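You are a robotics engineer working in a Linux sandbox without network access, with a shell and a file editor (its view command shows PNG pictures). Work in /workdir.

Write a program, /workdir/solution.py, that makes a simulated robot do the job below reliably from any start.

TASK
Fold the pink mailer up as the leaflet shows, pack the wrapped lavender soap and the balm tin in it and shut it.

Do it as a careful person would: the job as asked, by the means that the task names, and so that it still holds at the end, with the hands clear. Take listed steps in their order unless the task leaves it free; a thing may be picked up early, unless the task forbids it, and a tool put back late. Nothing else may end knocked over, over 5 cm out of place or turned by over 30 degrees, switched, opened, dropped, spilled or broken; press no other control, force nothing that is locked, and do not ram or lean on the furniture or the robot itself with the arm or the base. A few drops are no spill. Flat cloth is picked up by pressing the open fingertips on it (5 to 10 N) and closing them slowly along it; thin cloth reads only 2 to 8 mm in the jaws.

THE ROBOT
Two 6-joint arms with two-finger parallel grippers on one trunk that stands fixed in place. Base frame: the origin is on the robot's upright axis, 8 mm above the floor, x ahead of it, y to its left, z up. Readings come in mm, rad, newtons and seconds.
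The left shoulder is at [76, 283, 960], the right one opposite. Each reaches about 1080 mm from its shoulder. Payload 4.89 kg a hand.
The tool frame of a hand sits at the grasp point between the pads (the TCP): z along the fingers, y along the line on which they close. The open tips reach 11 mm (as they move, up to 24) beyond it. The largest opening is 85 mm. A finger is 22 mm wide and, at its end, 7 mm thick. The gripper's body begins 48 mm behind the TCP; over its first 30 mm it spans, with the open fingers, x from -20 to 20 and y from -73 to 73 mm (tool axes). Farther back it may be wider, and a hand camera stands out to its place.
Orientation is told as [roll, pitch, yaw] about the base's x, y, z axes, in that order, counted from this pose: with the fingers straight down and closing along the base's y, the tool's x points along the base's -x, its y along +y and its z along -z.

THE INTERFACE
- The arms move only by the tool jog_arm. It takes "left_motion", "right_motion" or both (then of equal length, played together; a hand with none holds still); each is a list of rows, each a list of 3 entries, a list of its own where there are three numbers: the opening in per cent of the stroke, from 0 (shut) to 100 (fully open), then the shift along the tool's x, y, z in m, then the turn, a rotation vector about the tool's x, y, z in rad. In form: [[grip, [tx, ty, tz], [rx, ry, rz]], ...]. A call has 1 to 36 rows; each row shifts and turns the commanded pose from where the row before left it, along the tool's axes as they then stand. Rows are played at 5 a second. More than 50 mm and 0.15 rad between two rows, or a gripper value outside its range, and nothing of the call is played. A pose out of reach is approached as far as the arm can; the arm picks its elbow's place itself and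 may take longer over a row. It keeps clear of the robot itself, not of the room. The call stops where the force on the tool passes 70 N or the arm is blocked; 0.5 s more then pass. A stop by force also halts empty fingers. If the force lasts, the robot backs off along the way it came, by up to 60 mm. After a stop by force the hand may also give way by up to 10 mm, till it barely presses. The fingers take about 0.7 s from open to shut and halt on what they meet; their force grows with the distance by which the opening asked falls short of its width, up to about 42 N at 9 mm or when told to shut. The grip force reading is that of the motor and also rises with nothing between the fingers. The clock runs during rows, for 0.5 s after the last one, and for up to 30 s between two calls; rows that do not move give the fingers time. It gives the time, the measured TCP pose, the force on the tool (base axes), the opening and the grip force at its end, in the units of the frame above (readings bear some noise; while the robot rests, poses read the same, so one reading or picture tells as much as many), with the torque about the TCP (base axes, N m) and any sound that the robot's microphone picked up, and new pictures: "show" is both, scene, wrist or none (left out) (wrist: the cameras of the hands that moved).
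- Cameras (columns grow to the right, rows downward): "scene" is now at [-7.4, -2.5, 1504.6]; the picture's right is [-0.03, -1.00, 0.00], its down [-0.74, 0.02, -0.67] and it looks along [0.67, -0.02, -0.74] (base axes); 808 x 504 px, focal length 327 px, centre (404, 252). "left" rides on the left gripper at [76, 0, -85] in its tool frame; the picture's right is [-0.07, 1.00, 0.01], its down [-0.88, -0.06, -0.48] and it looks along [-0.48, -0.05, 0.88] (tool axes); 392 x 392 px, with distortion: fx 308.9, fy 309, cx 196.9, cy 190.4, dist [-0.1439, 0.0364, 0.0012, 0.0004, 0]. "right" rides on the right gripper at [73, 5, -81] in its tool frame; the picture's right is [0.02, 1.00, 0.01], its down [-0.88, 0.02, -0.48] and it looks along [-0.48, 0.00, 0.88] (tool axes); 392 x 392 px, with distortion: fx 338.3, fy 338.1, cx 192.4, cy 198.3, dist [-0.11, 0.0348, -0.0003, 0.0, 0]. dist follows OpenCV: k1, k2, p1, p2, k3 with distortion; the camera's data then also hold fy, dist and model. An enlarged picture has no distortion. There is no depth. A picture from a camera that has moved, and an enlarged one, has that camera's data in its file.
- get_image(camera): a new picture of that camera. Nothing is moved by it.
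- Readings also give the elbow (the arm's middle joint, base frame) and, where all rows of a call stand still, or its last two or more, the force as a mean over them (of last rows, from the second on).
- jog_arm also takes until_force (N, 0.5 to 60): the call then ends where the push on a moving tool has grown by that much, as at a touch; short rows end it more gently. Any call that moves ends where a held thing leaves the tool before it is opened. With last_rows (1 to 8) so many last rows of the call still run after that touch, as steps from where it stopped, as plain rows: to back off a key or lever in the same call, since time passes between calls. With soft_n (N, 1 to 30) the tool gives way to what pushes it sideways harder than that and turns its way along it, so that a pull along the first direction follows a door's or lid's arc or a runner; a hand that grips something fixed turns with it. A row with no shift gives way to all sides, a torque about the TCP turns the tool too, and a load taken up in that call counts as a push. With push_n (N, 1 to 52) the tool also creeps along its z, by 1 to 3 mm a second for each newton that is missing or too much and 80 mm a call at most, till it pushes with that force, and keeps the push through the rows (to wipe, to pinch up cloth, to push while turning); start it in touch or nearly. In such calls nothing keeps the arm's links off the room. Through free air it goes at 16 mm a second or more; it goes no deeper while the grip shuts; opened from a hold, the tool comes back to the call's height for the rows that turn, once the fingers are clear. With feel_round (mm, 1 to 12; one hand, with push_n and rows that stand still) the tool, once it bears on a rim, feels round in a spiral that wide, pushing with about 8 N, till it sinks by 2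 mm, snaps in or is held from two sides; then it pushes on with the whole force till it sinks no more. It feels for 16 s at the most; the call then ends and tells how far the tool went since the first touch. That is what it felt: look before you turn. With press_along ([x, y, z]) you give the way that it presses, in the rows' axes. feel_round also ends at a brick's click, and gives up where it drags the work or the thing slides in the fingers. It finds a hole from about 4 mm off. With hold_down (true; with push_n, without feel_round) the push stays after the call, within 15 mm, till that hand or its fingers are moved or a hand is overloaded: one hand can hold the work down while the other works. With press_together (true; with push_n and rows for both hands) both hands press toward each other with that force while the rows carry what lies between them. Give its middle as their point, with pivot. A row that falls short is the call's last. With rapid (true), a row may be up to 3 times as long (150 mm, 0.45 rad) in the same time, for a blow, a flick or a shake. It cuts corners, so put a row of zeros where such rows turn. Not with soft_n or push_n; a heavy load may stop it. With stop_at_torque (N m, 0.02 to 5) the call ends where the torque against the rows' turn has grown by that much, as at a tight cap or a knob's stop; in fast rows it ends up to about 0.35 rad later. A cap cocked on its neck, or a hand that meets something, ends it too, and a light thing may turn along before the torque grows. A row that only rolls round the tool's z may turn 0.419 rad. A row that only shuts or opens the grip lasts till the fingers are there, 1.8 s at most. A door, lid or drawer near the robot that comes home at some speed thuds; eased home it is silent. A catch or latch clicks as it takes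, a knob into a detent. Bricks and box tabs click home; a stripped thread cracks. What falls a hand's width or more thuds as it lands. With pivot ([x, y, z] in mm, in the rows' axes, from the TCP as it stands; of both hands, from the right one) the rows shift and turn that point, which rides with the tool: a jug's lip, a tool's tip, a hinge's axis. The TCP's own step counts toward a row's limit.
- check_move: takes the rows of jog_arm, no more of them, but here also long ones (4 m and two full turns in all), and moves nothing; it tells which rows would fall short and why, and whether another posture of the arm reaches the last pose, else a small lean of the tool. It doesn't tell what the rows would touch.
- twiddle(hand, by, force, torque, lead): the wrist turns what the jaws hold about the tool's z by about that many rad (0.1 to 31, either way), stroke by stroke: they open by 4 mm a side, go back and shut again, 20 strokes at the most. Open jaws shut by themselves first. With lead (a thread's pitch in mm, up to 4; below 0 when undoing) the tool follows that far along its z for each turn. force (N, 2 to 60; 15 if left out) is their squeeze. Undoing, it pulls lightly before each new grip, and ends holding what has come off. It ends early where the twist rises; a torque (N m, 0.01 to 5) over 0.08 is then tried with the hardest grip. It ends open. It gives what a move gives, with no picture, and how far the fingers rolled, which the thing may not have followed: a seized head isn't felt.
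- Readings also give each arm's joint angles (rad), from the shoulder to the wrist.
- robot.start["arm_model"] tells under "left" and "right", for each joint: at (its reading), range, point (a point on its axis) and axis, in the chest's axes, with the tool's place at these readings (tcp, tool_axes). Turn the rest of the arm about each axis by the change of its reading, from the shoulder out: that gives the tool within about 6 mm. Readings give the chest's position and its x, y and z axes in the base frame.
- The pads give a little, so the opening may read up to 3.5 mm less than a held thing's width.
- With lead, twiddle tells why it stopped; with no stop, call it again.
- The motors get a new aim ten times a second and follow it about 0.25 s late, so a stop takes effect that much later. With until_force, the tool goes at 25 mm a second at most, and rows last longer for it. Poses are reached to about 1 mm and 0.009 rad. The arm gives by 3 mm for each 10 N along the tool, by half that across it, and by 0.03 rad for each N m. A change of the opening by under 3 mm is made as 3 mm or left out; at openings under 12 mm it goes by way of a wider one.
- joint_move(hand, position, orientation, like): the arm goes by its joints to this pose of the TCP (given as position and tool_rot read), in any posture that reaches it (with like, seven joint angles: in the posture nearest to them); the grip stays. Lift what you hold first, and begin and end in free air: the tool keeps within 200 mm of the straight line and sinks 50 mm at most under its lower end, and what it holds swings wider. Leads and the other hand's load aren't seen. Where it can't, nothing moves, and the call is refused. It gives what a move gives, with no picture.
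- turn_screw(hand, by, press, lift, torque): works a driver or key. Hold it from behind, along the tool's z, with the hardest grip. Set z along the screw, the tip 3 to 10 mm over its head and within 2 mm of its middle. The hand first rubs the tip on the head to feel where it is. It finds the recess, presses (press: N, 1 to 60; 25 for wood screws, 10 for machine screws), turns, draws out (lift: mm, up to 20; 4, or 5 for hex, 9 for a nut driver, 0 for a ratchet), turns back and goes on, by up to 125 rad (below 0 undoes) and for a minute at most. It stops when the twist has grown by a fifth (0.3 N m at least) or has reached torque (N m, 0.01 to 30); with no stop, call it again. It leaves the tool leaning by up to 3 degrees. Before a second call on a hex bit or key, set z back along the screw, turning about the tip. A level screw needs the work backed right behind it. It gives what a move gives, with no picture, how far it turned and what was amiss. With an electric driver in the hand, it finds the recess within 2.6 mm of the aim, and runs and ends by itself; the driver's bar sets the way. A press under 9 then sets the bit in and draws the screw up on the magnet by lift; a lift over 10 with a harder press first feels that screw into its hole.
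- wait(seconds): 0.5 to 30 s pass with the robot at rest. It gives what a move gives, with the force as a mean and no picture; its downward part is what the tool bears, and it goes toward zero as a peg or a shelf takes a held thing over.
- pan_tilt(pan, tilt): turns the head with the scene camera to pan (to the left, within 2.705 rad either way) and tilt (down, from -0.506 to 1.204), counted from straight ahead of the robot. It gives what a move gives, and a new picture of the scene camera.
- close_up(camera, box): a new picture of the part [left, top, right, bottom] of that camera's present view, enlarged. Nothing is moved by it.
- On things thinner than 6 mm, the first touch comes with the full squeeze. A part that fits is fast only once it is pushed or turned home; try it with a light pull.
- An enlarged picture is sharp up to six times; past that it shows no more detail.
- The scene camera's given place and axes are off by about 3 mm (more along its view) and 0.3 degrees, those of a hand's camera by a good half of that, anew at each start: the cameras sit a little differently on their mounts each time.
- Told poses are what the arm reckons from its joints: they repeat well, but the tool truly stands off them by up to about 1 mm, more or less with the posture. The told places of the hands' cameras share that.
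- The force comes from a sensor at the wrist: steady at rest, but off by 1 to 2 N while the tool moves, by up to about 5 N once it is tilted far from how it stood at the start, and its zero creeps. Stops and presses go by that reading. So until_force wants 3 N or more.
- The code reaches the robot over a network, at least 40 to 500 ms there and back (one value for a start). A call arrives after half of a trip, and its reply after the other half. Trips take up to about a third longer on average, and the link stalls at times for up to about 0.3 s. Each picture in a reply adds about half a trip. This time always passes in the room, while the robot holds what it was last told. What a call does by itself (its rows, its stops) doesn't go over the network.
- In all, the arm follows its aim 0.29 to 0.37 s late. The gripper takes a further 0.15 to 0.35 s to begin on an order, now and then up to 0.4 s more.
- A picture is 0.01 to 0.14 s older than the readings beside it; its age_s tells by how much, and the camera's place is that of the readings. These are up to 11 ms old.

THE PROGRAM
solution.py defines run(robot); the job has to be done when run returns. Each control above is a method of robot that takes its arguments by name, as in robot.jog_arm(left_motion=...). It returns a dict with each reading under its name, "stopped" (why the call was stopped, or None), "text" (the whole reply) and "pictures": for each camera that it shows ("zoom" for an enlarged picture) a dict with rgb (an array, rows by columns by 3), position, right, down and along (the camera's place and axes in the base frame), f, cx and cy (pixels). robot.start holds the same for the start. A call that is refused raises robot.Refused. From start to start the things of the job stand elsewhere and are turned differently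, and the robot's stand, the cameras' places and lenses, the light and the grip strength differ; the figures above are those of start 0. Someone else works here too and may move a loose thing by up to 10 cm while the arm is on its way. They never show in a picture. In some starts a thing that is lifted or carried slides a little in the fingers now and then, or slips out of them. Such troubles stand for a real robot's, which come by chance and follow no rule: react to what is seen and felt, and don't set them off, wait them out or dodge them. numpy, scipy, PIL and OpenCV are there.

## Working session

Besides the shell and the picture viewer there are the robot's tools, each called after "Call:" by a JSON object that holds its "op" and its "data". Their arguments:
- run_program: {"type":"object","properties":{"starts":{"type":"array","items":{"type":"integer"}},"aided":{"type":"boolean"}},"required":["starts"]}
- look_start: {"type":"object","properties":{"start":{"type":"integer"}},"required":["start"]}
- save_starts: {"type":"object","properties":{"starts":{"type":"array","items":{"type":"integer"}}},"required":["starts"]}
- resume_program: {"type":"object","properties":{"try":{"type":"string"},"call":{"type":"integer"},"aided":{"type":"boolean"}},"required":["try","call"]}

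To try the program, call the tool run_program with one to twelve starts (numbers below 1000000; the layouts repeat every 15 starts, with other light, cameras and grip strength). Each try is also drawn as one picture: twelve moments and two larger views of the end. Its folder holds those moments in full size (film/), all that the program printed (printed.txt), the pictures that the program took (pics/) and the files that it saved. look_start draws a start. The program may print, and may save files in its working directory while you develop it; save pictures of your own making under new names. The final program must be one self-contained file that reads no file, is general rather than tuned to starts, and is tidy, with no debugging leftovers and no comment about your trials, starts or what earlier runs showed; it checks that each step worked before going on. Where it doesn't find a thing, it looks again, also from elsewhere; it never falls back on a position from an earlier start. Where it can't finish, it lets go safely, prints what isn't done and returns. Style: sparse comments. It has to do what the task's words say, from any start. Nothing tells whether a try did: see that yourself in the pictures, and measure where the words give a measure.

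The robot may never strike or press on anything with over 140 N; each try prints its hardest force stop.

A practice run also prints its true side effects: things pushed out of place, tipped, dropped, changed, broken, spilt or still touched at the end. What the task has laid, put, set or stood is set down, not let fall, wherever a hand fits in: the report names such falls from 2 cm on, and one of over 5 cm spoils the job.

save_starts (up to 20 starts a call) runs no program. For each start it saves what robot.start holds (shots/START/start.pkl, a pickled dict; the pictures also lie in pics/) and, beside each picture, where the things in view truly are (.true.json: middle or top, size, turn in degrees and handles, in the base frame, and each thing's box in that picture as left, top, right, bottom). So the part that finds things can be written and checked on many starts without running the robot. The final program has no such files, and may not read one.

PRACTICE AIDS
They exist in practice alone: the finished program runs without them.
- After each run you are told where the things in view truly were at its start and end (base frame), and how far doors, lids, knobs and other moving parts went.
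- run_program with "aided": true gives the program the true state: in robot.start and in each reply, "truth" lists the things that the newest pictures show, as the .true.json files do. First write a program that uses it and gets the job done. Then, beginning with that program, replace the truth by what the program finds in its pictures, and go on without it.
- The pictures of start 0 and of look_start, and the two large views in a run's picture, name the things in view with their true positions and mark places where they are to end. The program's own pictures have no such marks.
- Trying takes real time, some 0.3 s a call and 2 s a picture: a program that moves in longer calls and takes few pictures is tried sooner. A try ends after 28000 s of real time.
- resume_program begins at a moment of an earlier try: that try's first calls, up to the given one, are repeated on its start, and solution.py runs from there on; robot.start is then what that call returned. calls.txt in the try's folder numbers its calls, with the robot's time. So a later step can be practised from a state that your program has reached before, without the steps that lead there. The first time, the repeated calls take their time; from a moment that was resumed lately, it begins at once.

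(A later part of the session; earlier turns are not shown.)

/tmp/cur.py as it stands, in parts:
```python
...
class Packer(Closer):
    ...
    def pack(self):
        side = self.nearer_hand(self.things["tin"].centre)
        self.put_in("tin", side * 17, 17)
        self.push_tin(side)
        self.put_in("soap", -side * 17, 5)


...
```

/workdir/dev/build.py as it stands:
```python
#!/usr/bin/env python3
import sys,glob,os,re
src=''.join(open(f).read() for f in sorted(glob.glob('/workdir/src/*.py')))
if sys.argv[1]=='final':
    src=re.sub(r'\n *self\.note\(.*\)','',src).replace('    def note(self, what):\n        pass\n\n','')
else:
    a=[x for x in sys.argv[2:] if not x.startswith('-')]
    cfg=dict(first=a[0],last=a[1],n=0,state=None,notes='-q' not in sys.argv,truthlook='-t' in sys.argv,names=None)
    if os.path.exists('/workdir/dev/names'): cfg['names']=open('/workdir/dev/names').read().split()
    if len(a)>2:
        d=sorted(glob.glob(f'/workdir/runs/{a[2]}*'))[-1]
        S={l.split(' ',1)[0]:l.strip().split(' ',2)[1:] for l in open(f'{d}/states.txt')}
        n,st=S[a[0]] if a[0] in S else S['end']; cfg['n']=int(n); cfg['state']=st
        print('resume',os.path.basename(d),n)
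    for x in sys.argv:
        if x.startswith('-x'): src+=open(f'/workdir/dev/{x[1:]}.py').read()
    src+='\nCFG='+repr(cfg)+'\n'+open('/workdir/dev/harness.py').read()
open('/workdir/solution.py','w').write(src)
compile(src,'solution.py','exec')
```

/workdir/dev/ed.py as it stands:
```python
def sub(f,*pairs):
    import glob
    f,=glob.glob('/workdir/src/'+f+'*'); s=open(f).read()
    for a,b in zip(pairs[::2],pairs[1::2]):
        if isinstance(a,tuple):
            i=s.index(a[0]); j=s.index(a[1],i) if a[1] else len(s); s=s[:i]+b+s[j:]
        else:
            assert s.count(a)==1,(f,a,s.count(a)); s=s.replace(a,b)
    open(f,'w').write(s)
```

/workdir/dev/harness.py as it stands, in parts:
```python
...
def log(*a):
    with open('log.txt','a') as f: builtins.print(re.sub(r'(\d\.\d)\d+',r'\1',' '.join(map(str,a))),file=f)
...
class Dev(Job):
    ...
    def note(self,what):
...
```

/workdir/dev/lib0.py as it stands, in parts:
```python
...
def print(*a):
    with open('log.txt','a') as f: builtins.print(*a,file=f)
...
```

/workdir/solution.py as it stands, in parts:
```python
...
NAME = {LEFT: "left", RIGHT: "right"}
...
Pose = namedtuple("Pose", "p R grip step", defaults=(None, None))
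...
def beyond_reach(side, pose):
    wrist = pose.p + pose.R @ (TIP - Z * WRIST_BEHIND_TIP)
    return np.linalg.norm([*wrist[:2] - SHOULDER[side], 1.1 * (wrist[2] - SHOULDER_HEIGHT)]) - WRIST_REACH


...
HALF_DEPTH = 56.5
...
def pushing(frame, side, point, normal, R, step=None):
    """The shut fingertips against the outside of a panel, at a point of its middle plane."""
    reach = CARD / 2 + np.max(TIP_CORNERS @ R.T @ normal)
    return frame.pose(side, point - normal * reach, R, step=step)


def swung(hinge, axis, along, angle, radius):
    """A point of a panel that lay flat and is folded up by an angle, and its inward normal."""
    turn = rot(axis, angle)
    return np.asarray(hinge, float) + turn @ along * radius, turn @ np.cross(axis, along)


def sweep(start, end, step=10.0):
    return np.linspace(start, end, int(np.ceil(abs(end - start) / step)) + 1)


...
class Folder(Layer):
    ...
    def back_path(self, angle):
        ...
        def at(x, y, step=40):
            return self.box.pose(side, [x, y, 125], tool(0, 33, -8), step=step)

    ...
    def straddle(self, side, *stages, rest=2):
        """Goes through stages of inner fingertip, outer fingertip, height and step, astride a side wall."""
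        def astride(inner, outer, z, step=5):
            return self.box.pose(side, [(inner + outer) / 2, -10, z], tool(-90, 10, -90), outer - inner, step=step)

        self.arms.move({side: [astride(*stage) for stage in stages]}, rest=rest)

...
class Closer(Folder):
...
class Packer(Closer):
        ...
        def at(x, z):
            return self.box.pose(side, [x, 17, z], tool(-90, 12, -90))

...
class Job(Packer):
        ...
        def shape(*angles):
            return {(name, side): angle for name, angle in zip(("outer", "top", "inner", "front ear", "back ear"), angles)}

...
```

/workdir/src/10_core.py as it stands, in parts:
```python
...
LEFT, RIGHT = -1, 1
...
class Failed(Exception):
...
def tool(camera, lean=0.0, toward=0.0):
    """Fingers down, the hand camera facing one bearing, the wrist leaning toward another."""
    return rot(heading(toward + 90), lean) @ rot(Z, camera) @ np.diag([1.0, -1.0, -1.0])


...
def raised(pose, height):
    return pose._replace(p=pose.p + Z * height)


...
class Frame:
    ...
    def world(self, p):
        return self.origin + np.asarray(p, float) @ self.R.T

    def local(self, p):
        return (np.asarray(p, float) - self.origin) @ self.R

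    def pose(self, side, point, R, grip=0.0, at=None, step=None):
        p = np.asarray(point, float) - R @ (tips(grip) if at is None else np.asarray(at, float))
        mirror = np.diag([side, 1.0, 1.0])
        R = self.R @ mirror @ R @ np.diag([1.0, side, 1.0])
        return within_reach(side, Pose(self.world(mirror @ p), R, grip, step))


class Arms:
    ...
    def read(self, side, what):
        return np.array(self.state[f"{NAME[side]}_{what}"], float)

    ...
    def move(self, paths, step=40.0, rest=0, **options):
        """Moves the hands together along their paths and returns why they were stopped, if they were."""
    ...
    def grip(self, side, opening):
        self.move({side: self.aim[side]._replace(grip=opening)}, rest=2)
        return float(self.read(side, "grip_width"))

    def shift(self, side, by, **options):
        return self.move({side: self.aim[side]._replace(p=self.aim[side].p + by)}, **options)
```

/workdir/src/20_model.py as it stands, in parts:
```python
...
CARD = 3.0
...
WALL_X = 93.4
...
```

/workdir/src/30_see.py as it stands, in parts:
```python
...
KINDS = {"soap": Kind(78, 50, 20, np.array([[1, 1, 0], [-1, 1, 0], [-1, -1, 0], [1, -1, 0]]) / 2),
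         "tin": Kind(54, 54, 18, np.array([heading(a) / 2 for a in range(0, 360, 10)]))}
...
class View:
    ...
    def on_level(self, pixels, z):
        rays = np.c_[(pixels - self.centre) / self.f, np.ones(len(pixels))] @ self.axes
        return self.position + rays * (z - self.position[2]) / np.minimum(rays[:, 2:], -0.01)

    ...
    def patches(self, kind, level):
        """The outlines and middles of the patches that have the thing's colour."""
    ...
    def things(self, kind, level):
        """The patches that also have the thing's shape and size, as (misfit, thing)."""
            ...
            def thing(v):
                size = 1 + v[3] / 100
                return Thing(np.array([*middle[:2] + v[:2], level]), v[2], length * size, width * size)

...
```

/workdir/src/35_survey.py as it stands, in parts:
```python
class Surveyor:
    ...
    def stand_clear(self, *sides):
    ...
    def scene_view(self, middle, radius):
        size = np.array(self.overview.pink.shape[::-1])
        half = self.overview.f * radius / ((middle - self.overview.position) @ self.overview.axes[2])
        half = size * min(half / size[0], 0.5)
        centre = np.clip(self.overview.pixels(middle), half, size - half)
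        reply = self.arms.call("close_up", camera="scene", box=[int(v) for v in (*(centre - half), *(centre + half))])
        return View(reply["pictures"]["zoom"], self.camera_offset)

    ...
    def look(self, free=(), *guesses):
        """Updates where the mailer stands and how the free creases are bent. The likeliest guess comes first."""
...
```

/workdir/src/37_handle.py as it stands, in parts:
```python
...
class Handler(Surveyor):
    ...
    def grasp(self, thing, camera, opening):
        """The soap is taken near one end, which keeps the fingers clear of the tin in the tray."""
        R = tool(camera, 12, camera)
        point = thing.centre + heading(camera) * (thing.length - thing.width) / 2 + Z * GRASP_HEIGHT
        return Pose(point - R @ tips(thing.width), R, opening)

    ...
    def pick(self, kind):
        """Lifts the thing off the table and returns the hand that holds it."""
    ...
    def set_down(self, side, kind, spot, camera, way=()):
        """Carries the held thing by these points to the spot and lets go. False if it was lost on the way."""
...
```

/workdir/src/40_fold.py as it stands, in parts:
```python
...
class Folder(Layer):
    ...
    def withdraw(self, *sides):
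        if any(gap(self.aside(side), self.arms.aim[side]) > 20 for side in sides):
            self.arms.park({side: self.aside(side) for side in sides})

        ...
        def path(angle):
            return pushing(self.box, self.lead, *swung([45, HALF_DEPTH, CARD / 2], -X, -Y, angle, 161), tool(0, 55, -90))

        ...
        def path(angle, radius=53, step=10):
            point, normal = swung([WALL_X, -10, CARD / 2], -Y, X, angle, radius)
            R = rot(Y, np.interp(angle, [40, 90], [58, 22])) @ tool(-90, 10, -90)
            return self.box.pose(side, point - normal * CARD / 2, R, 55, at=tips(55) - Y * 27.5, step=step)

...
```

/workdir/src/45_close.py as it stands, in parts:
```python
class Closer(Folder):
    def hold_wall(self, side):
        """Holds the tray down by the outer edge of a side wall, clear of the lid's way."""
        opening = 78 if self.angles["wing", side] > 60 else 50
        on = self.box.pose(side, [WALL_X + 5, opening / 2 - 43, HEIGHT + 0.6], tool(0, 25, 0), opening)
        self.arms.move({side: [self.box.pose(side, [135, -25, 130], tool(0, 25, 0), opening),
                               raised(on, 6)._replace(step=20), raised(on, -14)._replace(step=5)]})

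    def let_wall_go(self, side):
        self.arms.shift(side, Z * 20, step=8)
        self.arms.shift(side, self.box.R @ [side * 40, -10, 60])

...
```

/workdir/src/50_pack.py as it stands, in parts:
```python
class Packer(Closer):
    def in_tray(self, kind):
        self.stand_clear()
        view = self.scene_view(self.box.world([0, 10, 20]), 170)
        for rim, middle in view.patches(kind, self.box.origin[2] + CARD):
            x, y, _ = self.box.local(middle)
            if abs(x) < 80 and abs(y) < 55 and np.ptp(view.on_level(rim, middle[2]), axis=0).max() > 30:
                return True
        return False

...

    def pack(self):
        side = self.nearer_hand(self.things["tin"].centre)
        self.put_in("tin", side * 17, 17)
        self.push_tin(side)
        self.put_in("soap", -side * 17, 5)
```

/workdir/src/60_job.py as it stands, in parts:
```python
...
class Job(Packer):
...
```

```bash
cd /workdir && cp -r src bak/src_054 && : > dev/names && python3 dev/build.py dev survey shut -q; cat > dev/r <<'EOF'
#!/usr/bin/env python3
# dev/r [run prefix]: calls per step and anything unusual
import sys,glob,re,os
n=sys.argv[1] if len(sys.argv)>1 else sorted(os.listdir('/workdir/runs'))[-1][:3]
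for d in sorted(glob.glob(f'/workdir/runs/{n}*')):
    t=open(d+'/log.txt').read(); out=[]
    for p in re.split(r'^=(?=\w)',t,flags=re.M)[1:]:
        name=p.split()[0]; k=len(re.findall(r' look \[| blank:',p)); s=p.count('squeezed'); f=len(re.findall(r' (soap|tin): ',p))
        if k!=(2 if name=='pack' else 1) and name!='room' or s>1: out.append(f'{name}:{k}'+(f'/s{s}' if s else ''))
        if f>4: out.append(f'{name}:f{f}')
    print(d[14:],*out,'slid',*re.findall(r'slid (\S+)',t),*re.findall(r't=\d+ real=\d+',t))
    for l in t.split('\n'):
        if re.search(r'trouble|Error|Failed|: None|#\d+ (?!heard: click)',l): print('   ',l.strip()[:170])
EOF
chmod +x dev/r; dev/r 049
```

```text
049_start1 lay:2 slid nan -0.4 t=631 real=797
049_start2 room:f6 lay:2 shut:3 slid 0.4 nan -1.0 t=848 real=1067
    raise trouble
    <run_path>.Failed: it did not stay as it should
049_start3 room:f6 lay:2 slid -0.0 2.9 0.1 t=688 real=881
049_start4 room:f8 wallL:2/s6 slid 0.1 1.0 2.7 0.4 t=800 real=1031
049_start5 room:f6 lay:2 pack:f6 slid -0.1 nan 0.1 t=794 real=1009
```

Call:
{"op": "run_program", "data": {"starts": [6,7,8,11,13], "aided": true}}

```text
start 6: the program ran to its end; ended at 706 s after 351 calls; force stops 0; side effects: none; picture: runs/055_start6/film.png
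truly, at the start (base frame, mm): pink mailer middle [775.0, -53.0, 737.0], turned -125.0 degrees; wrapped lavender soap middle [802.0, 195.0, 745.0], turned -179.0 degrees; pink mailer inside top [778.0, -55.0, 738.0], turned -125.0 degrees; balm tin middle [718.0, -358.0, 745.0], turned -175.0 degrees; pink mailer right inner wall middle [664.0, -212.0, 737.0], turned to 0.0 degrees (shut 90.0, open 0.0); pink mailer left front ear middle [770.0, 91.0, 737.0], turned to -0.0 degrees (shut 90.0, open 0.0); pink mailer right wall top middle [684.0, -184.0, 737.0], turned to 0.0 degrees (shut 90.0, open 0.0); pink mailer right front ear middle [638.0, -97.0, 737.0], turned to -0.0 degrees (shut 90.0, open 0.0); pink mailer right outer wall middle [704.0, -155.0, 737.0], turned to -0.0 degrees (shut 90.0, open 0.0); pink mailer front wall middle [703.0, -2.0, 737.0], turned to 0.0 degrees (shut 90.0, open 0.0); pink mailer left inner wall middle [886.0, 107.0, 737.0], turned to 0.0 degrees (shut 90.0, open 0.0); pink mailer left wall top middle [867.0, 79.0, 737.0], turned to 0.0 degrees (shut 90.0, open 0.0); pink mailer right back ear middle [780.0, -197.0, 737.0], turned to 0.0 degrees (shut 90.0, open 0.0); pink mailer left outer wall middle [847.0, 50.0, 737.0], turned to -0.0 degrees (shut 90.0, open 0.0)
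truly, at the end (base frame, mm): pink mailer middle [679.0, -49.0, 737.0], turned -89.0 degrees; wrapped lavender soap middle [686.0, -33.0, 748.0], turned -178.0 degrees; pink mailer right wall top middle [681.0, -139.0, 800.0], turned to 90.1 degrees (shut 90.0, open 0.0); pink mailer left wall top middle [678.0, 41.0, 800.0], turned to 88.2 degrees (shut 90.0, open 0.0); pink mailer left front ear middle [646.0, 41.0, 767.0], turned to 89.5 degrees (shut 90.0, open 0.0); pink mailer right outer wall middle [681.0, -142.0, 769.0], turned to 89.6 degrees (shut 90.0, open 0.0); pink mailer left outer wall middle [678.0, 45.0, 769.0], turned to 89.6 degrees (shut 90.0, open 0.0); pink mailer right lid wing middle [681.0, -131.0, 776.0], turned to 89.0 degrees (shut 90.0, open 0.0); pink mailer left lid wing middle [678.0, 33.0, 776.0], turned to 89.0 degrees (shut 90.0, open 0.0); pink mailer right inner wall middle [681.0, -135.0, 769.0], turned to 89.3 degrees (shut 90.0, open 0.0); pink mailer left inner wall middle [678.0, 37.0, 769.0], turned to 91.1 degrees (shut 90.0, open 0.0); pink mailer left back ear middle [709.0, 42.0, 767.0], turned to 89.5 degrees (shut 90.0, open 0.0); pink mailer tuck flap middle [625.0, -50.0, 770.0], turned to 89.9 degrees (shut 90.0, open 0.0); pink mailer front wall middle [622.0, -50.0, 768.0], turned to 89.3 degrees (shut 90.0, open 0.0); pink mailer lid middle [680.0, -49.0, 799.0], turned to 89.7 degrees (shut 90.0, open 0.0); pink mailer back wall middle [735.0, -48.0, 769.0], turned to 91.1 degrees (shut 90.0, open 0.0)
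truly, parts that move: pink mailer right inner wall turns from 90 (shut) to 0 (open) degrees: 0 at the start, 0 to 108.1 on the way, 89.3 at the end; pink mailer left front ear turns from 90 (shut) to 0 (open) degrees: -0 at the start, -78.9 to 157.8 on the way, 89.5 at the end; pink mailer right wall top turns from 90 (shut) to 0 (open) degrees: 0 at the start, 0 to 99.4 on the way, 90.1 at the end; pink mailer right front ear turns from 90 (shut) to 0 (open) degrees: -0 at the start, -78.9 to 157.1 on the way, 89.5 at the end; pink mailer right outer wall turns from 90 (shut) to 0 (open) degrees: -0 at the start, -0 to 90.4 on the way, 89.6 at the end; pink mailer front wall turns from 90 (shut) to 0 (open) degrees: 0 at the start, 0 to 161.9 on the way, 89.3 at the end; pink mailer left inner wall turns from 90 (shut) to 0 (open) degrees: 0 at the start, 0 to 109.6 on the way, 91.1 at the end; pink mailer left wall top turns from 90 (shut) to 0 (open) degrees: 0 at the start, -0.3 to 98.3 on the way, 88.2 at the end

start 7: the program ran to its end; ended at 781 s after 370 calls; force stops 0; side effects: none; picture: runs/055_start7/film.png
truly, at the start (base frame, mm): pink mailer middle [755.0, 5.0, 737.0], turned -117.0 degrees; wrapped lavender soap middle [760.0, -287.0, 745.0], turned -40.0 degrees; pink mailer inside top [759.0, 3.0, 738.0], turned -117.0 degrees; balm tin middle [770.0, 277.0, 745.0], turned 2.0 degrees; pink mailer right inner wall middle [667.0, -169.0, 737.0], turned to 0.0 degrees (shut 90.0, open 0.0); pink mailer right wall top middle [683.0, -138.0, 737.0], turned to 0.0 degrees (shut 90.0, open 0.0); pink mailer right front ear middle [626.0, -59.0, 737.0], turned to -0.0 degrees (shut 90.0, open 0.0); pink mailer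 right outer wall middle [699.0, -107.0, 737.0], turned to -0.0 degrees (shut 90.0, open 0.0); pink mailer right back ear middle [780.0, -137.0, 737.0], turned to 0.0 degrees (shut 90.0, open 0.0); toothpaste tube middle [712.0, 481.0, 815.0], turned 157.0 degrees; pink mailer front wall middle [677.0, 44.0, 737.0], turned to 0.0 degrees (shut 90.0, open 0.0); pink mailer right lid wing middle [864.0, -168.0, 737.0], turned to 0.0 degrees (shut 90.0, open 0.0); pink mailer back wall middle [834.0, -35.0, 737.0], turned to -0.0 degrees (shut 90.0, open 0.0); dry shampoo can middle [777.0, -514.0, 830.0], turned 172.0 degrees
truly, at the end (base frame, mm): pink mailer middle [701.0, 4.0, 737.0], turned -92.0 degrees; pink mailer left wall top middle [704.0, 94.0, 800.0], turned to 88.8 degrees (shut 90.0, open 0.0); pink mailer right wall top middle [698.0, -86.0, 800.0], turned to 88.9 degrees (shut 90.0, open 0.0); pink mailer left outer wall middle [704.0, 97.0, 769.0], turned to 89.6 degrees (shut 90.0, open 0.0); pink mailer right outer wall middle [698.0, -90.0, 769.0], turned to 89.6 degrees (shut 90.0, open 0.0); pink mailer right lid wing middle [699.0, -79.0, 775.0], turned to 89.0 degrees (shut 90.0, open 0.0); pink mailer left inner wall middle [704.0, 90.0, 769.0], turned to 90.5 degrees (shut 90.0, open 0.0); toothpaste tube middle [712.0, 481.0, 815.0], turned 157.0 degrees; pink mailer front wall middle [644.0, 6.0, 768.0], turned to 89.4 degrees (shut 90.0, open 0.0); pink mailer lid middle [701.0, 4.0, 798.0], turned to 90.9 degrees (shut 90.0, open 0.0); dry shampoo can middle [777.0, -514.0, 830.0], turned 172.0 degrees
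truly, parts that move: pink mailer right inner wall turns from 90 (shut) to 0 (open) degrees: 0 at the start, 0 to 109.9 on the way, 90.4 at the end; pink mailer right wall top turns from 90 (shut) to 0 (open) degrees: 0 at the start, -0.3 to 99.4 on the way, 88.9 at the end; pink mailer right front ear turns from 90 (shut) to 0 (open) degrees: -0 at the start, -78.9 to 157.3 on the way, 89.5 at the end; pink mailer right outer wall turns from 90 (shut) to 0 (open) degrees: -0 at the start, -0 to 90.4 on the way, 89.6 at the end; pink mailer right back ear turns from 90 (shut) to 0 (open) degrees: 0 at the start, -71.6 to 155 on the way, 89.5 at the end; pink mailer front wall turns from 90 (shut) to 0 (open) degrees: 0 at the start, 0 to 161.7 on the way, 89.4 at the end; pink mailer right lid wing turns from 90 (shut) to 0 (open) degrees: 0 at the start, -1.4 to 155.3 on the way, 89 at the end; pink mailer back wall turns from 90 (shut) to 0 (open) degrees: -0 at the start, -0 to 162.4 on the way, 91 at the end

start 8: the program ran to its end; ended at 680 s after 317 calls; force stops 0; side effects: none; picture: runs/055_start8/film.png
truly, at the start (base frame, mm): pink mailer middle [766.0, 23.0, 750.0], turned -51.0 degrees; wrapped lavender soap middle [806.0, 481.0, 758.0], turned -15.0 degrees; pink mailer inside top [769.0, 26.0, 752.0], turned -51.0 degrees; balm tin middle [909.0, -300.0, 758.0], turned -141.0 degrees; pink mailer left inner wall middle [644.0, 174.0, 750.0], turned to -0.0 degrees (shut 90.0, open 0.0); pink mailer left wall top middle [666.0, 147.0, 750.0], turned to -0.0 degrees (shut 90.0, open 0.0); hair gel tube middle [849.0, -494.0, 831.0], turned -63.0 degrees; pink mailer left front ear middle [627.0, 58.0, 750.0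], turned to -0.0 degrees (shut 90.0, open 0.0); pink mailer left outer wall middle [688.0, 120.0, 750.0], turned to -0.0 degrees (shut 90.0, open 0.0); pink mailer right front ear middle [771.0, -121.0, 750.0], turned to -0.0 degrees (shut 90.0, open 0.0); pink mailer left back ear middle [762.0, 167.0, 750.0], turned to 0.0 degrees (shut 90.0, open 0.0); pink mailer front wall middle [698.0, -32.0, 750.0], turned to 0.0 degrees (shut 90.0, open 0.0); pink mailer right inner wall middle [888.0, -128.0, 750.0], turned to 0.0 degrees (shut 90.0, open 0.0); pink mailer right wall top middle [867.0, -101.0, 750.0], turned to 0.0 degrees (shut 90.0, open 0.0); pink mailer right outer wall middle [845.0, -74.0, 750.0], turned to -0.0 degrees (shut 90.0, open 0.0)
truly, at the end (base frame, mm): pink mailer middle [709.0, 29.0, 750.0], turned -86.0 degrees; wrapped lavender soap middle [716.0, 46.0, 761.0], turned 4.0 degrees; pink mailer inside top [713.0, 30.0, 752.0], turned -86.0 degrees; pink mailer left wall top middle [702.0, 119.0, 813.0], turned to 89.6 degrees (shut 90.0, open 0.0); pink mailer right wall top middle [715.0, -60.0, 813.0], turned to 86.3 degrees (shut 90.0, open 0.0); pink mailer right front ear middle [684.0, -63.0, 781.0], turned to 89.5 degrees (shut 90.0, open 0.0); pink mailer left front ear middle [670.0, 117.0, 781.0], turned to 89.5 degrees (shut 90.0, open 0.0); pink mailer left outer wall middle [702.0, 123.0, 782.0], turned to 89.6 degrees (shut 90.0, open 0.0); pink mailer right outer wall middle [716.0, -64.0, 782.0], turned to 89.6 degrees (shut 90.0, open 0.0); pink mailer left lid wing middle [703.0, 112.0, 789.0], turned to 89.0 degrees (shut 90.0, open 0.0); pink mailer right lid wing middle [715.0, -53.0, 789.0], turned to 89.0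 degrees (shut 90.0, open 0.0); pink mailer left inner wall middle [702.0, 116.0, 782.0], turned to 89.8 degrees (shut 90.0, open 0.0); pink mailer right inner wall middle [715.0, -57.0, 783.0], turned to 93.0 degrees (shut 90.0, open 0.0); pink mailer left back ear middle [733.0, 122.0, 780.0], turned to 89.5 degrees (shut 90.0, open 0.0); pink mailer right back ear middle [746.0, -58.0, 780.0], turned to 89.5 degrees (shut 90.0, open 0.0); pink mailer tuck flap middle [655.0, 25.0, 783.0], turned to 89.5 degrees (shut 90.0, open 0.0)
truly, parts that move: pink mailer left inner wall turns from 90 (shut) to 0 (open) degrees: -0 at the start, -0 to 109.7 on the way, 89.8 at the end; pink mailer left wall top turns from 90 (shut) to 0 (open) degrees: -0 at the start, -0 to 99.2 on the way, 89.6 at the end; pink mailer left front ear turns from 90 (shut) to 0 (open) degrees: -0 at the start, -78.9 to 156.4 on the way, 89.5 at the end; pink mailer left outer wall turns from 90 (shut) to 0 (open) degrees: -0 at the start, -0 to 90.4 on the way, 89.6 at the end; pink mailer right front ear turns from 90 (shut) to 0 (open) degrees: -0 at the start, -78.9 to 157.3 on the way, 89.5 at the end; pink mailer left back ear turns from 90 (shut) to 0 (open) degrees: 0 at the start, -76.3 to 155.2 on the way, 89.5 at the end; pink mailer front wall turns from 90 (shut) to 0 (open) degrees: 0 at the start, 0 to 161.9 on the way, 89.3 at the end; pink mailer right inner wall turns from 90 (shut) to 0 (open) degrees: 0 at the start, 0 to 110.8 on the way, 93 at the end

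start 11: the program ran to its end; ended at 846 s after 340 calls; force stops 0; side effects: none; picture: runs/055_start11/film.png
truly, at the start (base frame, mm): pink mailer middle [729.0, -45.0, 749.0], turned -108.0 degrees; wrapped lavender soap middle [897.0, 231.0, 758.0], turned -105.0 degrees; pink mailer inside top [733.0, -46.0, 750.0], turned -108.0 degrees; balm tin middle [892.0, -300.0, 757.0], turned 137.0 degrees; pink mailer left front ear middle [683.0, 92.0, 749.0], turned to -0.0 degrees (shut 90.0, open 0.0); pink mailer left inner wall middle [790.0, 139.0, 749.0], turned to 0.0 degrees (shut 90.0, open 0.0); pink mailer left wall top middle [779.0, 107.0, 749.0], turned to 0.0 degrees (shut 90.0, open 0.0); pink mailer right inner wall middle [667.0, -229.0, 749.0], turned to 0.0 degrees (shut 90.0, open 0.0); pink mailer left outer wall middle [768.0, 74.0, 749.0], turned to -0.0 degrees (shut 90.0, open 0.0); pink mailer right wall top middle [678.0, -197.0, 749.0], turned to 0.0 degrees (shut 90.0, open 0.0); pink mailer right outer wall middle [689.0, -163.0, 749.0], turned to -0.0 degrees (shut 90.0, open 0.0); pink mailer front wall middle [645.0, -17.0, 749.0], turned to 0.0 degrees (shut 90.0, open 0.0); pink mailer right back ear middle [775.0, -181.0, 749.0], turned to 0.0 degrees (shut 90.0, open 0.0); pink mailer right front ear middle [610.0, -127.0, 749.0], turned to -0.0 degrees (shut 90.0, open 0.0); pink mailer left back ear middle [847.0, 37.0, 749.0], turned to 0.0 degrees (shut 90.0, open 0.0); pink mailer right lid wing middle [861.0, -200.0, 749.0], turned to 0.0 degrees (shut 90.0, open 0.0)
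truly, at the end (base frame, mm): pink mailer middle [702.0, -35.0, 749.0], turned -96.0 degrees; wrapped lavender soap middle [713.0, -21.0, 761.0], turned 174.0 degrees; pink mailer left wall top middle [711.0, 54.0, 812.0], turned to 93.4 degrees (shut 90.0, open 0.0); pink mailer right wall top middle [693.0, -125.0, 812.0], turned to 89.2 degrees (shut 90.0, open 0.0); pink mailer left front ear middle [679.0, 58.0, 779.0], turned to 89.5 degrees (shut 90.0, open 0.0); pink mailer left outer wall middle [711.0, 58.0, 781.0], turned to 89.6 degrees (shut 90.0, open 0.0); pink mailer right outer wall middle [692.0, -128.0, 781.0], turned to 89.6 degrees (shut 90.0, open 0.0); pink mailer right lid wing middle [694.0, -117.0, 788.0], turned to 89.0 degrees (shut 90.0, open 0.0); pink mailer left inner wall middle [711.0, 51.0, 780.0], turned to 85.9 degrees (shut 90.0, open 0.0); pink mailer left back ear middle [742.0, 51.0, 778.0], turned to 89.5 degrees (shut 90.0, open 0.0); pink mailer tuck flap middle [648.0, -30.0, 782.0], turned to 89.8 degrees (shut 90.0, open 0.0); pink mailer front wall middle [645.0, -30.0, 780.0], turned to 89.3 degrees (shut 90.0, open 0.0); pink mailer lid middle [702.0, -35.0, 811.0], turned to 89.8 degrees (shut 90.0, open 0.0); pink mailer back wall middle [758.0, -41.0, 780.0], turned to 91.1 degrees (shut 90.0, open 0.0)
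truly, parts that move: pink mailer left front ear turns from 90 (shut) to 0 (open) degrees: -0 at the start, -78.9 to 158.4 on the way, 89.5 at the end; pink mailer left inner wall turns from 90 (shut) to 0 (open) degrees: 0 at the start, 0 to 109 on the way, 85.9 at the end; pink mailer left wall top turns from 90 (shut) to 0 (open) degrees: 0 at the start, -0.3 to 99.4 on the way, 93.4 at the end; pink mailer right inner wall turns from 90 (shut) to 0 (open) degrees: 0 at the start, 0 to 110 on the way, 90.1 at the end; pink mailer left outer wall turns from 90 (shut) to 0 (open) degrees: -0 at the start, -0.2 to 90.4 on the way, 89.6 at the end; pink mailer right wall top turns from 90 (shut) to 0 (open) degrees: 0 at the start, 0 to 98.8 on the way, 89.2 at the end; pink mailer right outer wall turns from 90 (shut) to 0 (open) degrees: -0 at the start, -0 to 90.4 on the way, 89.6 at the end; pink mailer front wall turns from 90 (shut) to 0 (open) degrees: 0 at the start, 0 to 162 on the way, 89.3 at the end

start 13: the program ran to its end; ended at 720 s after 352 calls; force stops 0; side effects: none; picture: runs/055_start13/film.png
truly, at the start (base frame, mm): pink mailer middle [741.0, 118.0, 735.0], turned -84.0 degrees; wrapped lavender soap middle [732.0, -189.0, 743.0], turned 122.0 degrees; pink mailer inside top [745.0, 118.0, 737.0], turned -84.0 degrees; balm tin middle [868.0, 316.0, 742.0], turned -11.0 degrees; pink mailer left inner wall middle [720.0, 311.0, 735.0], turned to 0.0 degrees (shut 90.0, open 0.0); pink mailer left wall top middle [724.0, 277.0, 735.0], turned to 0.0 degrees (shut 90.0, open 0.0); pink mailer left front ear middle [643.0, 223.0, 735.0], turned to -0.0 degrees (shut 90.0, open 0.0); pink mailer right front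 ear middle [667.0, -6.0, 735.0], turned to -0.0 degrees (shut 90.0, open 0.0); pink mailer left outer wall middle [728.0, 242.0, 735.0], turned to -0.0 degrees (shut 90.0, open 0.0); pink mailer right inner wall middle [762.0, -75.0, 735.0], turned to 0.0 degrees (shut 90.0, open 0.0); pink mailer right wall top middle [758.0, -41.0, 735.0], turned to 0.0 degrees (shut 90.0, open 0.0); pink mailer left back ear middle [815.0, 241.0, 735.0], turned to 0.0 degrees (shut 90.0, open 0.0); pink mailer right outer wall middle [754.0, -6.0, 735.0], turned to -0.0 degrees (shut 90.0, open 0.0); pink mailer front wall middle [654.0, 109.0, 735.0], turned to 0.0 degrees (shut 90.0, open 0.0); shoe spray can middle [763.0, -377.0, 811.0], turned 122.0 degrees; pink mailer left lid wing middle [904.0, 241.0, 735.0], turned to 0.0 degrees (shut 90.0, open 0.0)
truly, at the end (base frame, mm): pink mailer middle [704.0, 96.0, 735.0], turned -91.0 degrees; balm tin middle [725.0, 134.0, 745.0], turned -9.0 degrees; pink mailer left wall top middle [706.0, 186.0, 798.0], turned to 89.5 degrees (shut 90.0, open 0.0); pink mailer right wall top middle [703.0, 6.0, 798.0], turned to 92.9 degrees (shut 90.0, open 0.0); pink mailer left front ear middle [674.0, 186.0, 766.0], turned to 89.5 degrees (shut 90.0, open 0.0); pink mailer left outer wall middle [706.0, 189.0, 767.0], turned to 89.6 degrees (shut 90.0, open 0.0); pink mailer right outer wall middle [703.0, 2.0, 767.0], turned to 89.6 degrees (shut 90.0, open 0.0); pink mailer left lid wing middle [707.0, 178.0, 773.0], turned to 89.1 degrees (shut 90.0, open 0.0); pink mailer left inner wall middle [706.0, 182.0, 767.0], turned to 89.8 degrees (shut 90.0, open 0.0); pink mailer right lid wing middle [704.0, 13.0, 773.0], turned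 to 89.0 degrees (shut 90.0, open 0.0); pink mailer left back ear middle [737.0, 185.0, 765.0], turned to 89.5 degrees (shut 90.0, open 0.0); pink mailer front wall middle [648.0, 96.0, 767.0], turned to 89.3 degrees (shut 90.0, open 0.0); shoe spray can middle [763.0, -377.0, 811.0], turned 122.0 degrees; pink mailer tuck flap middle [651.0, 96.0, 766.0], turned to 88.2 degrees (shut 90.0, open 0.0); pink mailer lid middle [705.0, 96.0, 796.0], turned to 91.3 degrees (shut 90.0, open 0.0); pink mailer back wall middle [760.0, 95.0, 767.0], turned to 91.0 degrees (shut 90.0, open 0.0)
truly, parts that move: pink mailer left inner wall turns from 90 (shut) to 0 (open) degrees: 0 at the start, 0 to 109.6 on the way, 89.8 at the end; pink mailer left wall top turns from 90 (shut) to 0 (open) degrees: 0 at the start, 0 to 99.5 on the way, 89.5 at the end; pink mailer left front ear turns from 90 (shut) to 0 (open) degrees: -0 at the start, -78.9 to 153.5 on the way, 89.5 at the end; pink mailer right front ear turns from 90 (shut) to 0 (open) degrees: -0 at the start, -78.9 to 159.9 on the way, 89.5 at the end; pink mailer left outer wall turns from 90 (shut) to 0 (open) degrees: -0 at the start, -0 to 90.4 on the way, 89.6 at the end; pink mailer right inner wall turns from 90 (shut) to 0 (open) degrees: 0 at the start, 0 to 110.5 on the way, 86.4 at the end; pink mailer right wall top turns from 90 (shut) to 0 (open) degrees: 0 at the start, -0.3 to 99.3 on the way, 92.9 at the end; pink mailer left back ear turns from 90 (shut) to 0 (open) degrees: 0 at the start, -72.8 to 156.1 on the way, 89.5 at the end
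```

```bash
cd /workdir && dev/r
```

```text
055_start11 room:f6 lay:3 slid nan nan 0.0 t=846 real=1286
055_start13 room:f8 slid -0.3 0.0 0.7 -0.7 t=720 real=1243
055_start6 room:f8 lay:2 slid 0.1 0.1 nan -0.3 t=706 real=1167
055_start7 room:f8 lay:3 wallL:1/s2 slid -1.0 2.2 nan -0.5 t=781 real=1316
055_start8 lay:2 slid 4.4 -0.1 t=680 real=1116
```

```bash
cd /workdir; for d in runs/045* runs/049* runs/055*; do echo -n "${d:5} "; python3 - $d <<'EOF'
import sys,re
t=open(sys.argv[1]+'/log.txt').read()
print(t.count('hands ['),end=' ')
for k in('soap','tin'):
    last=None
    for l in t.split('\n'):
        m=re.match(rf'\s+(\d+) {k}: \((-?\d+),(-?\d+)\)',l)
        if m:
            p=(int(m[2]),int(m[3]))
            if not last or abs(p[0]-last[0])+abs(p[1]-last[1])>14: print(f'{k[0]}{m[1]}{p}'.replace(' ',''),end=' ')
            last=p
print()
EOF
done
```

```text
045_start10 1 s30(-379,174) s252(-387,145) t33(285,25) t54(293,235) t224(279,239) 
045_start12 1 s30(-391,303) s277(-401,274) s282(-417,142) t36(293,176) 
045_start14 1 s31(-300,-5) s69(-292,236) s368(-300,213) t35(257,285) t73(292,232) 
045_start9 1 s32(-260,101) s54(-324,232) s283(-320,215) t36(519,-1) t256(523,22) 
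049_start1 1 s30(-349,129) t33(344,254) t200(340,266) 
049_start2 1 s30(-242,142) s52(-287,229) t33(323,125) t234(327,113) 
049_start3 1 s30(-312,54) s56(-290,234) s257(-298,212) t37(369,5) 
049_start4 1 s30(-291,232) s68(-316,232) s307(-331,212) t33(281,83) t71(293,139) t278(282,144) 
049_start5 1 s30(334,111) s52(349,229) t33(-335,234) t227(-342,215) t236(-394,172) 
055_start11 1 s30(-280,194) s260(-287,168) t34(256,220) t57(293,144) 
055_start13 1 s30(282,36) s69(288,143) t34(-225,171) t73(-290,235) t243(-298,221) 
055_start6 1 s33(-235,142) s71(-290,229) s271(-297,214) t36(315,35) t74(321,141) 
055_start7 1 s30(291,66) s74(293,143) t39(-277,87) t82(-292,238) t260(-299,215) 
055_start8 1 s30(-455,122) t33(342,192) 
```

```bash
cd /workdir && cat > /tmp/e.py <<'EOF'
import sys; sys.path.insert(0,'/workdir/dev')
from ed import sub
sub('50',('    def in_tray','    def pack('),'''    def near_tray(self, kind):
        """A point of the thing's top near its far end, in the mailer's frame, if it lies in or beside the tray."""
        self.stand_clear()
        view = self.scene_view(self.box.world([0, 10, 20]), 240)
        for rim, _ in view.patches(kind, self.box.origin[2]):
            top = self.box.local(view.on_level(rim, self.box.origin[2] + CARD + KINDS[kind].height))
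            x, y = (top[:, 0].min() + top[:, 0].max()) / 2, top[:, 1].max() - 24
            if abs(x) < 190 and -60 < y < 70 and np.ptp(top, axis=0).max() > 30:
                self.note(f"top {x} {y}")
                return np.array([x, y])
        return None

    def reaching_in(self, side, x, y, z, step=None):
        return self.box.pose(side, [x, y, z], tool(-90, 12, -90), step=step)

    def drag(self, start, end):
        """Slides a thing that has fallen from the hand by pressing on its top."""
        side = RIGHT if start[0] > 0 else LEFT
        x = min(abs(start[0]), 50) if abs(start[0]) < WALL_X else max(abs(start[0]), 130)
        self.withdraw(LEFT, RIGHT)
        self.look()
        self.hold_wall(-side)
        self.arms.move({side: [self.reaching_in(side, x + 20, -30, 130), self.reaching_in(side, x, start[1], 75)]})
        self.arms.shift(side, -Z * 65, step=5, until_force=8)
        self.arms.shift(side, self.box.R @ [*end - start, 0], step=6)
        self.arms.shift(side, Z * 100)
        self.withdraw(side)
        self.let_wall_go(-side)

    def lies_in_tray(self, kind, x):
        """Checks where the thing has ended. In the tray it is put right, beside it it is drawn clear."""
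        for tries_left in 3, 2, 1, 0:
            top = self.near_tray(kind)
            if top is None:
                return False
            inside = abs(top[0]) < WALL_X
            goal = np.array([x, 20] if inside else [np.sign(top[0]) * 235, 10])
            if np.linalg.norm(goal - top) < 12 or not tries_left:
                return inside
            self.drag(top, goal)

    def put_in(self, kind, x, y):
        for _ in range(4):
            side = self.pick(kind)
            start = self.box.local(self.things[kind].centre)
            way = [[side * max(abs(start[0]), 240), start[1], 0], [side * 235, -10, 0], [side * 60, -10, 0]]
            self.set_down(side, kind, self.box.world([x, y, CARD]), self.box.yaw - 90, self.box.world(way))
            self.withdraw(side)
            if self.lies_in_tray(kind, x):
                self.withdraw(LEFT, RIGHT)
                return self.look()
            self.things[kind] = None
        raise Failed(f"the {kind} is not in the mailer")

    def push_tin(self, side):
        width = (self.things["tin"] or KINDS["tin"]).width
        start = -width / 2 - 3
        self.hold_wall(-side)
        self.arms.move({side: [self.reaching_in(side, *stage) for stage in (
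            (60, -30, 130), (start, 17, 95), (start, 17, 15), (63 - width, 17, 15, 6), (start + 10, 17, 20),
            (0, 17, 130))]}, step=25)
        self.withdraw(side)
        self.let_wall_go(-side)

''')
EOF
python3 /tmp/e.py; cat > dev/x1.py <<'EOF'
_drops={'tin':[135,52],'soap':[128,5]}
_sd=Job.set_down
def _set_down(self, side, kind, spot, camera, way=()):
    if _drops[kind]:
        x=_drops[kind].pop(0); thing=self.things[kind]; grip=self.arms.aim[side].grip
        pts=[*way[:2], self.box.world([side*x,-10,0])]
        self.arms.move({side:[raised(self.grasp(thing._replace(centre=p),camera,grip),92) for p in pts]},step=30)
        self.arms.grip(side,thing.width+8); self.arms.grip(side,grip); way=pts[-1:]
        self.note(f'DROP {kind} {x}')
    return _sd(self, side, kind, spot, camera, way)
Job.set_down=_set_down
EOF
python3 dev/build.py dev pack shut 055_start8 -x1 -q
```

```text
resume 055_start8 205
```

Call:
{"op": "resume_program", "data": {"try": "055_start8", "call": 205, "aided": true}}

```text
start 8: the program ran to its end; ended at 878 s after 224 calls; force stops 0; side effects: gift soap was dropped, not set down; gift balm was dropped, not set down; wrapped lavender soap was let fall 9 cm into its place; balm tin was let fall 9 cm into its place; picture: runs/056_start8/film.png
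truly, at the start (base frame, mm): pink mailer middle [766.0, 23.0, 750.0], turned -51.0 degrees; wrapped lavender soap middle [806.0, 481.0, 758.0], turned -15.0 degrees; pink mailer inside top [769.0, 26.0, 752.0], turned -51.0 degrees; balm tin middle [909.0, -300.0, 758.0], turned -141.0 degrees; pink mailer left inner wall middle [644.0, 174.0, 750.0], turned to -0.0 degrees (shut 90.0, open 0.0); pink mailer left wall top middle [666.0, 147.0, 750.0], turned to -0.0 degrees (shut 90.0, open 0.0); hair gel tube middle [849.0, -494.0, 831.0], turned -63.0 degrees; pink mailer left front ear middle [627.0, 58.0, 750.0], turned to -0.0 degrees (shut 90.0, open 0.0); pink mailer left outer wall middle [688.0, 120.0, 750.0], turned to -0.0 degrees (shut 90.0, open 0.0); pink mailer right front ear middle [771.0, -121.0, 750.0], turned to -0.0 degrees (shut 90.0, open 0.0); pink mailer left back ear middle [762.0, 167.0, 750.0], turned to 0.0 degrees (shut 90.0, open 0.0); pink mailer front wall middle [698.0, -32.0, 750.0], turned to 0.0 degrees (shut 90.0, open 0.0); pink mailer right inner wall middle [888.0, -128.0, 750.0], turned to 0.0 degrees (shut 90.0, open 0.0); pink mailer right wall top middle [867.0, -101.0, 750.0], turned to 0.0 degrees (shut 90.0, open 0.0); pink mailer right outer wall middle [845.0, -74.0, 750.0], turned to -0.0 degrees (shut 90.0, open 0.0)
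truly, at the end (base frame, mm): pink mailer middle [715.0, 29.0, 750.0], turned -87.0 degrees; wrapped lavender soap middle [710.0, 38.0, 761.0], turned 12.0 degrees; pink mailer inside top [719.0, 29.0, 752.0], turned -87.0 degrees; pink mailer left wall top middle [711.0, 119.0, 813.0], turned to 89.8 degrees (shut 90.0, open 0.0); pink mailer right wall top middle [719.0, -61.0, 813.0], turned to 86.3 degrees (shut 90.0, open 0.0); pink mailer left front ear middle [679.0, 118.0, 781.0], turned to 89.5 degrees (shut 90.0, open 0.0); pink mailer right front ear middle [688.0, -62.0, 781.0], turned to 89.5 degrees (shut 90.0, open 0.0); pink mailer left outer wall middle [711.0, 122.0, 782.0], turned to 89.6 degrees (shut 90.0, open 0.0); pink mailer right outer wall middle [720.0, -64.0, 782.0], turned to 89.6 degrees (shut 90.0, open 0.0); pink mailer left lid wing middle [712.0, 111.0, 788.0], turned to 89.0 degrees (shut 90.0, open 0.0); pink mailer left inner wall middle [711.0, 115.0, 782.0], turned to 89.5 degrees (shut 90.0, open 0.0); pink mailer right lid wing middle [720.0, -53.0, 788.0], turned to 89.0 degrees (shut 90.0, open 0.0); pink mailer right inner wall middle [719.0, -57.0, 783.0], turned to 93.0 degrees (shut 90.0, open 0.0); pink mailer left back ear middle [742.0, 121.0, 780.0], turned to 89.5 degrees (shut 90.0, open 0.0); pink mailer right back ear middle [750.0, -59.0, 780.0], turned to 89.5 degrees (shut 90.0, open 0.0); pink mailer front wall middle [658.0, 26.0, 781.0], turned to 89.2 degrees (shut 90.0, open 0.0)
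truly, parts that move: pink mailer left inner wall turns from 90 (shut) to 0 (open) degrees: -0 at the start, -0 to 109.7 on the way, 89.5 at the end; pink mailer left wall top turns from 90 (shut) to 0 (open) degrees: -0 at the start, -0 to 99.2 on the way, 89.8 at the end; pink mailer left front ear turns from 90 (shut) to 0 (open) degrees: -0 at the start, -78.9 to 156.4 on the way, 89.5 at the end; pink mailer left outer wall turns from 90 (shut) to 0 (open) degrees: -0 at the start, -0 to 90.4 on the way, 89.6 at the end; pink mailer right front ear turns from 90 (shut) to 0 (open) degrees: -0 at the start, -78.9 to 157.3 on the way, 89.5 at the end; pink mailer left back ear turns from 90 (shut) to 0 (open) degrees: 0 at the start, -76.3 to 155.2 on the way, 89.5 at the end; pink mailer front wall turns from 90 (shut) to 0 (open) degrees: 0 at the start, 0 to 161.9 on the way, 89.2 at the end; pink mailer right inner wall turns from 90 (shut) to 0 (open) degrees: 0 at the start, 0 to 110.8 on the way, 93 at the end
```

```bash
cd /workdir; dev/l | sed -E 's/ err\([^ ]*//g; s/look \[[^:]*:/L/g' | cut -c1-2500
```

```text
056_start8
=pack 206 209 tin: (336,189) 211 tin: (336,188) 218 DROP tin 135 224 top 135.4 -8.8 228 L f=88 b=92 l=-1 lo=88 ro=88 | 240 top 169.7 -3.0 244 L | 262 tin: (215,8) 265 tin: (210,7) 267 tin: (211,6) 274 DROP tin 52 280 top 53.3 -8.0 284 L | tin(51,-9,12)-78 297 top 15.8 20.3 301 L | tin(14,18,12)-78 310 soap: (-449,116) y0 312 soap: (-449,114) y0 319 DROP soap 128 325 top -128.4 1.7 329 L | tin(43,18,12)-76 345 soap: (-223,0) y-0 348 soap: (-222,2) y0 350 soap: (-221,1) y-0 357 DROP soap 5 363 top -13.6 12.9 367 L | soap(-10,-6,12)-81 tin(48,20,12)-79
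=wingL 368 381 L l=-5 lw=84 |llw=84 soap(-10,-6,12)-80 tin(48,20,12)-79
=wingR 382 395 L rw=83 |rlw=84 soap(-10,-6,12)-80 tin(48,21,12)-79
=tuck 396 410 L l=-4 t=54 | soap(-9,-5,12)-80 tin(49,21,12)-79
=shut 411 428 L l=91 t=102 |llw=89 rlw=89 soap(-10,-5,12)-80 tin(48,21,12)-78
== done t=878 real=417 
```

```bash
cd /workdir && cat > /tmp/e.py <<'EOF'
import sys; sys.path.insert(0,'/workdir/dev')
from ed import sub
sub('40','''                                raised(beside, 20), start''','''                                    raised(beside, 20), start''',
'''        self.straddle(side, (46, 112, 73), (46, 112, 73), (46, 112, 73), (44, 110, 60), rest=0)
''','''        self.straddle(side, (46, 112, 73))
        self.straddle(side, (44, 110, 60), rest=0)
''',
'''            return pushing(self.box, self.lead, *swung([45, HALF_DEPTH, CARD / 2], -X, -Y, angle, 161), tool(0, 55, -90))
''','''            point, normal = swung([45, HALF_DEPTH, CARD / 2], -X, -Y, angle, 161)
            return pushing(self.box, self.lead, point, normal, tool(0, 55, -90))
''')
sub('45','class Closer(Folder):\n','class Closer(Folder):\n    """Folds the lid\'s wings and tuck flap and shuts it."""\n\n')
sub('50','class Packer(Closer):\n','class Packer(Closer):\n    """Lays the tin and the soap side by side in the tray."""\n\n')
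sub('60','class Job(Packer):\n','class Job(Packer):\n    """The steps in the leaflet\'s order, each with its check."""\n\n')
EOF
python3 /tmp/e.py; python3 dev/build.py final; wc -l solution.py; awk 'length>120{print FILENAME": "FNR": "length}' solution.py; grep -n "note\|#" solution.py; python3 - <<'EOF'
import ast,re,collections
s=open('/workdir/solution.py').read(); t=ast.parse(s)
c=collections.Counter(re.findall(r'\w+',s))
for n in ast.walk(t):
    for name in ([n.name] if isinstance(n,(ast.FunctionDef,ast.ClassDef)) else [n.id] if isinstance(n,ast.Name) else [n.arg] if isinstance(n,ast.arg) else [n.name] if isinstance(n,ast.alias) else []):
        if c[name]<2: print('once',name)
for f in ast.walk(t):
    if isinstance(f,ast.FunctionDef):
        st={n.id for n in ast.walk(f) if isinstance(n,ast.Name) and isinstance(n.ctx,ast.Store)}|{a.arg for a in f.args.args}
        ld={n.id for n in ast.walk(f) if isinstance(n,ast.Name) and isinstance(n.ctx,ast.Load)}
        if st-ld-{'_','self'}: print(f.name,st-ld-{'_','self'})
EOF
```

```text
1295 solution.py
solution.py: 728: 122
solution.py: 881: 121
solution.py: 1216: 123
solution.py: 1232: 122
16:# Corners of the shut fingertips, from the middle of their end.
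156:                # Any stop also takes the pressure off a hand that only holds.
220:# The mailer in its own frame: x to its right, y toward the lid, z up from the table (mm).
231:# A panel turns against its parent about the line from its last corner to its first.
284:# Rough size, and the footprint for a length and width of 1.
712:# Pairs of fingertip places in facing inside corners of the flat blank; between them it follows any slide or turn.
774:# The least angles at which folded panels must rest for the next step to work.
974:            # Low and rising fingers let the tabs ride over the floor.
1061:        # The lid is led forward from the first, or the fingertip would slip up the flap.
once run
once numpy
once Exception
once staticmethod
once bool
once getattr
once reversed
once enumerate
once isinstance
once list
```

```bash
cd /workdir && cat > /tmp/e.py <<'EOF'
import sys; sys.path.insert(0,'/workdir/dev')
from ed import sub
sub('38','''            if at[LEFT][1] - at[RIGHT][1] < 190 or any(beyond_reach(side, Pose(at[side], tool(0))) > 60 for side in NAME):
''','''            stretch = max(beyond_reach(side, Pose(at[side], tool(0))) for side in NAME)
            if at[LEFT][1] - at[RIGHT][1] < 190 or stretch > 60:
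''')
sub('40','''        for height in 25, 22, 21:
            self.arms.move({self.lead: [self.back_path(a) for a in (*sweep(70, 110, 15), *sweep(118, 160, 6))]}, step=25)
''','''        over = [self.back_path(a) for a in (*sweep(70, 110, 15), *sweep(118, 160, 6))]
        for height in 25, 22, 21:
            self.arms.move({self.lead: over}, step=25)
''')
sub('60','''            return {(name, side): angle for name, angle in zip(("outer", "top", "inner", "front ear", "back ear"), angles)}
''','''            names = "outer", "top", "inner", "front ear", "back ear"
            return {(name, side): angle for name, angle in zip(names, angles)}
''','''("outer", side)], shape(90, 90''','''("outer", side)],
                      shape(90, 90''')
EOF
python3 /tmp/e.py; python3 dev/build.py final; awk 'length>120{print FNR}' solution.py; cp -r src bak/src_057; cp solution.py bak/final_057.py
```

```text
(no output)
```

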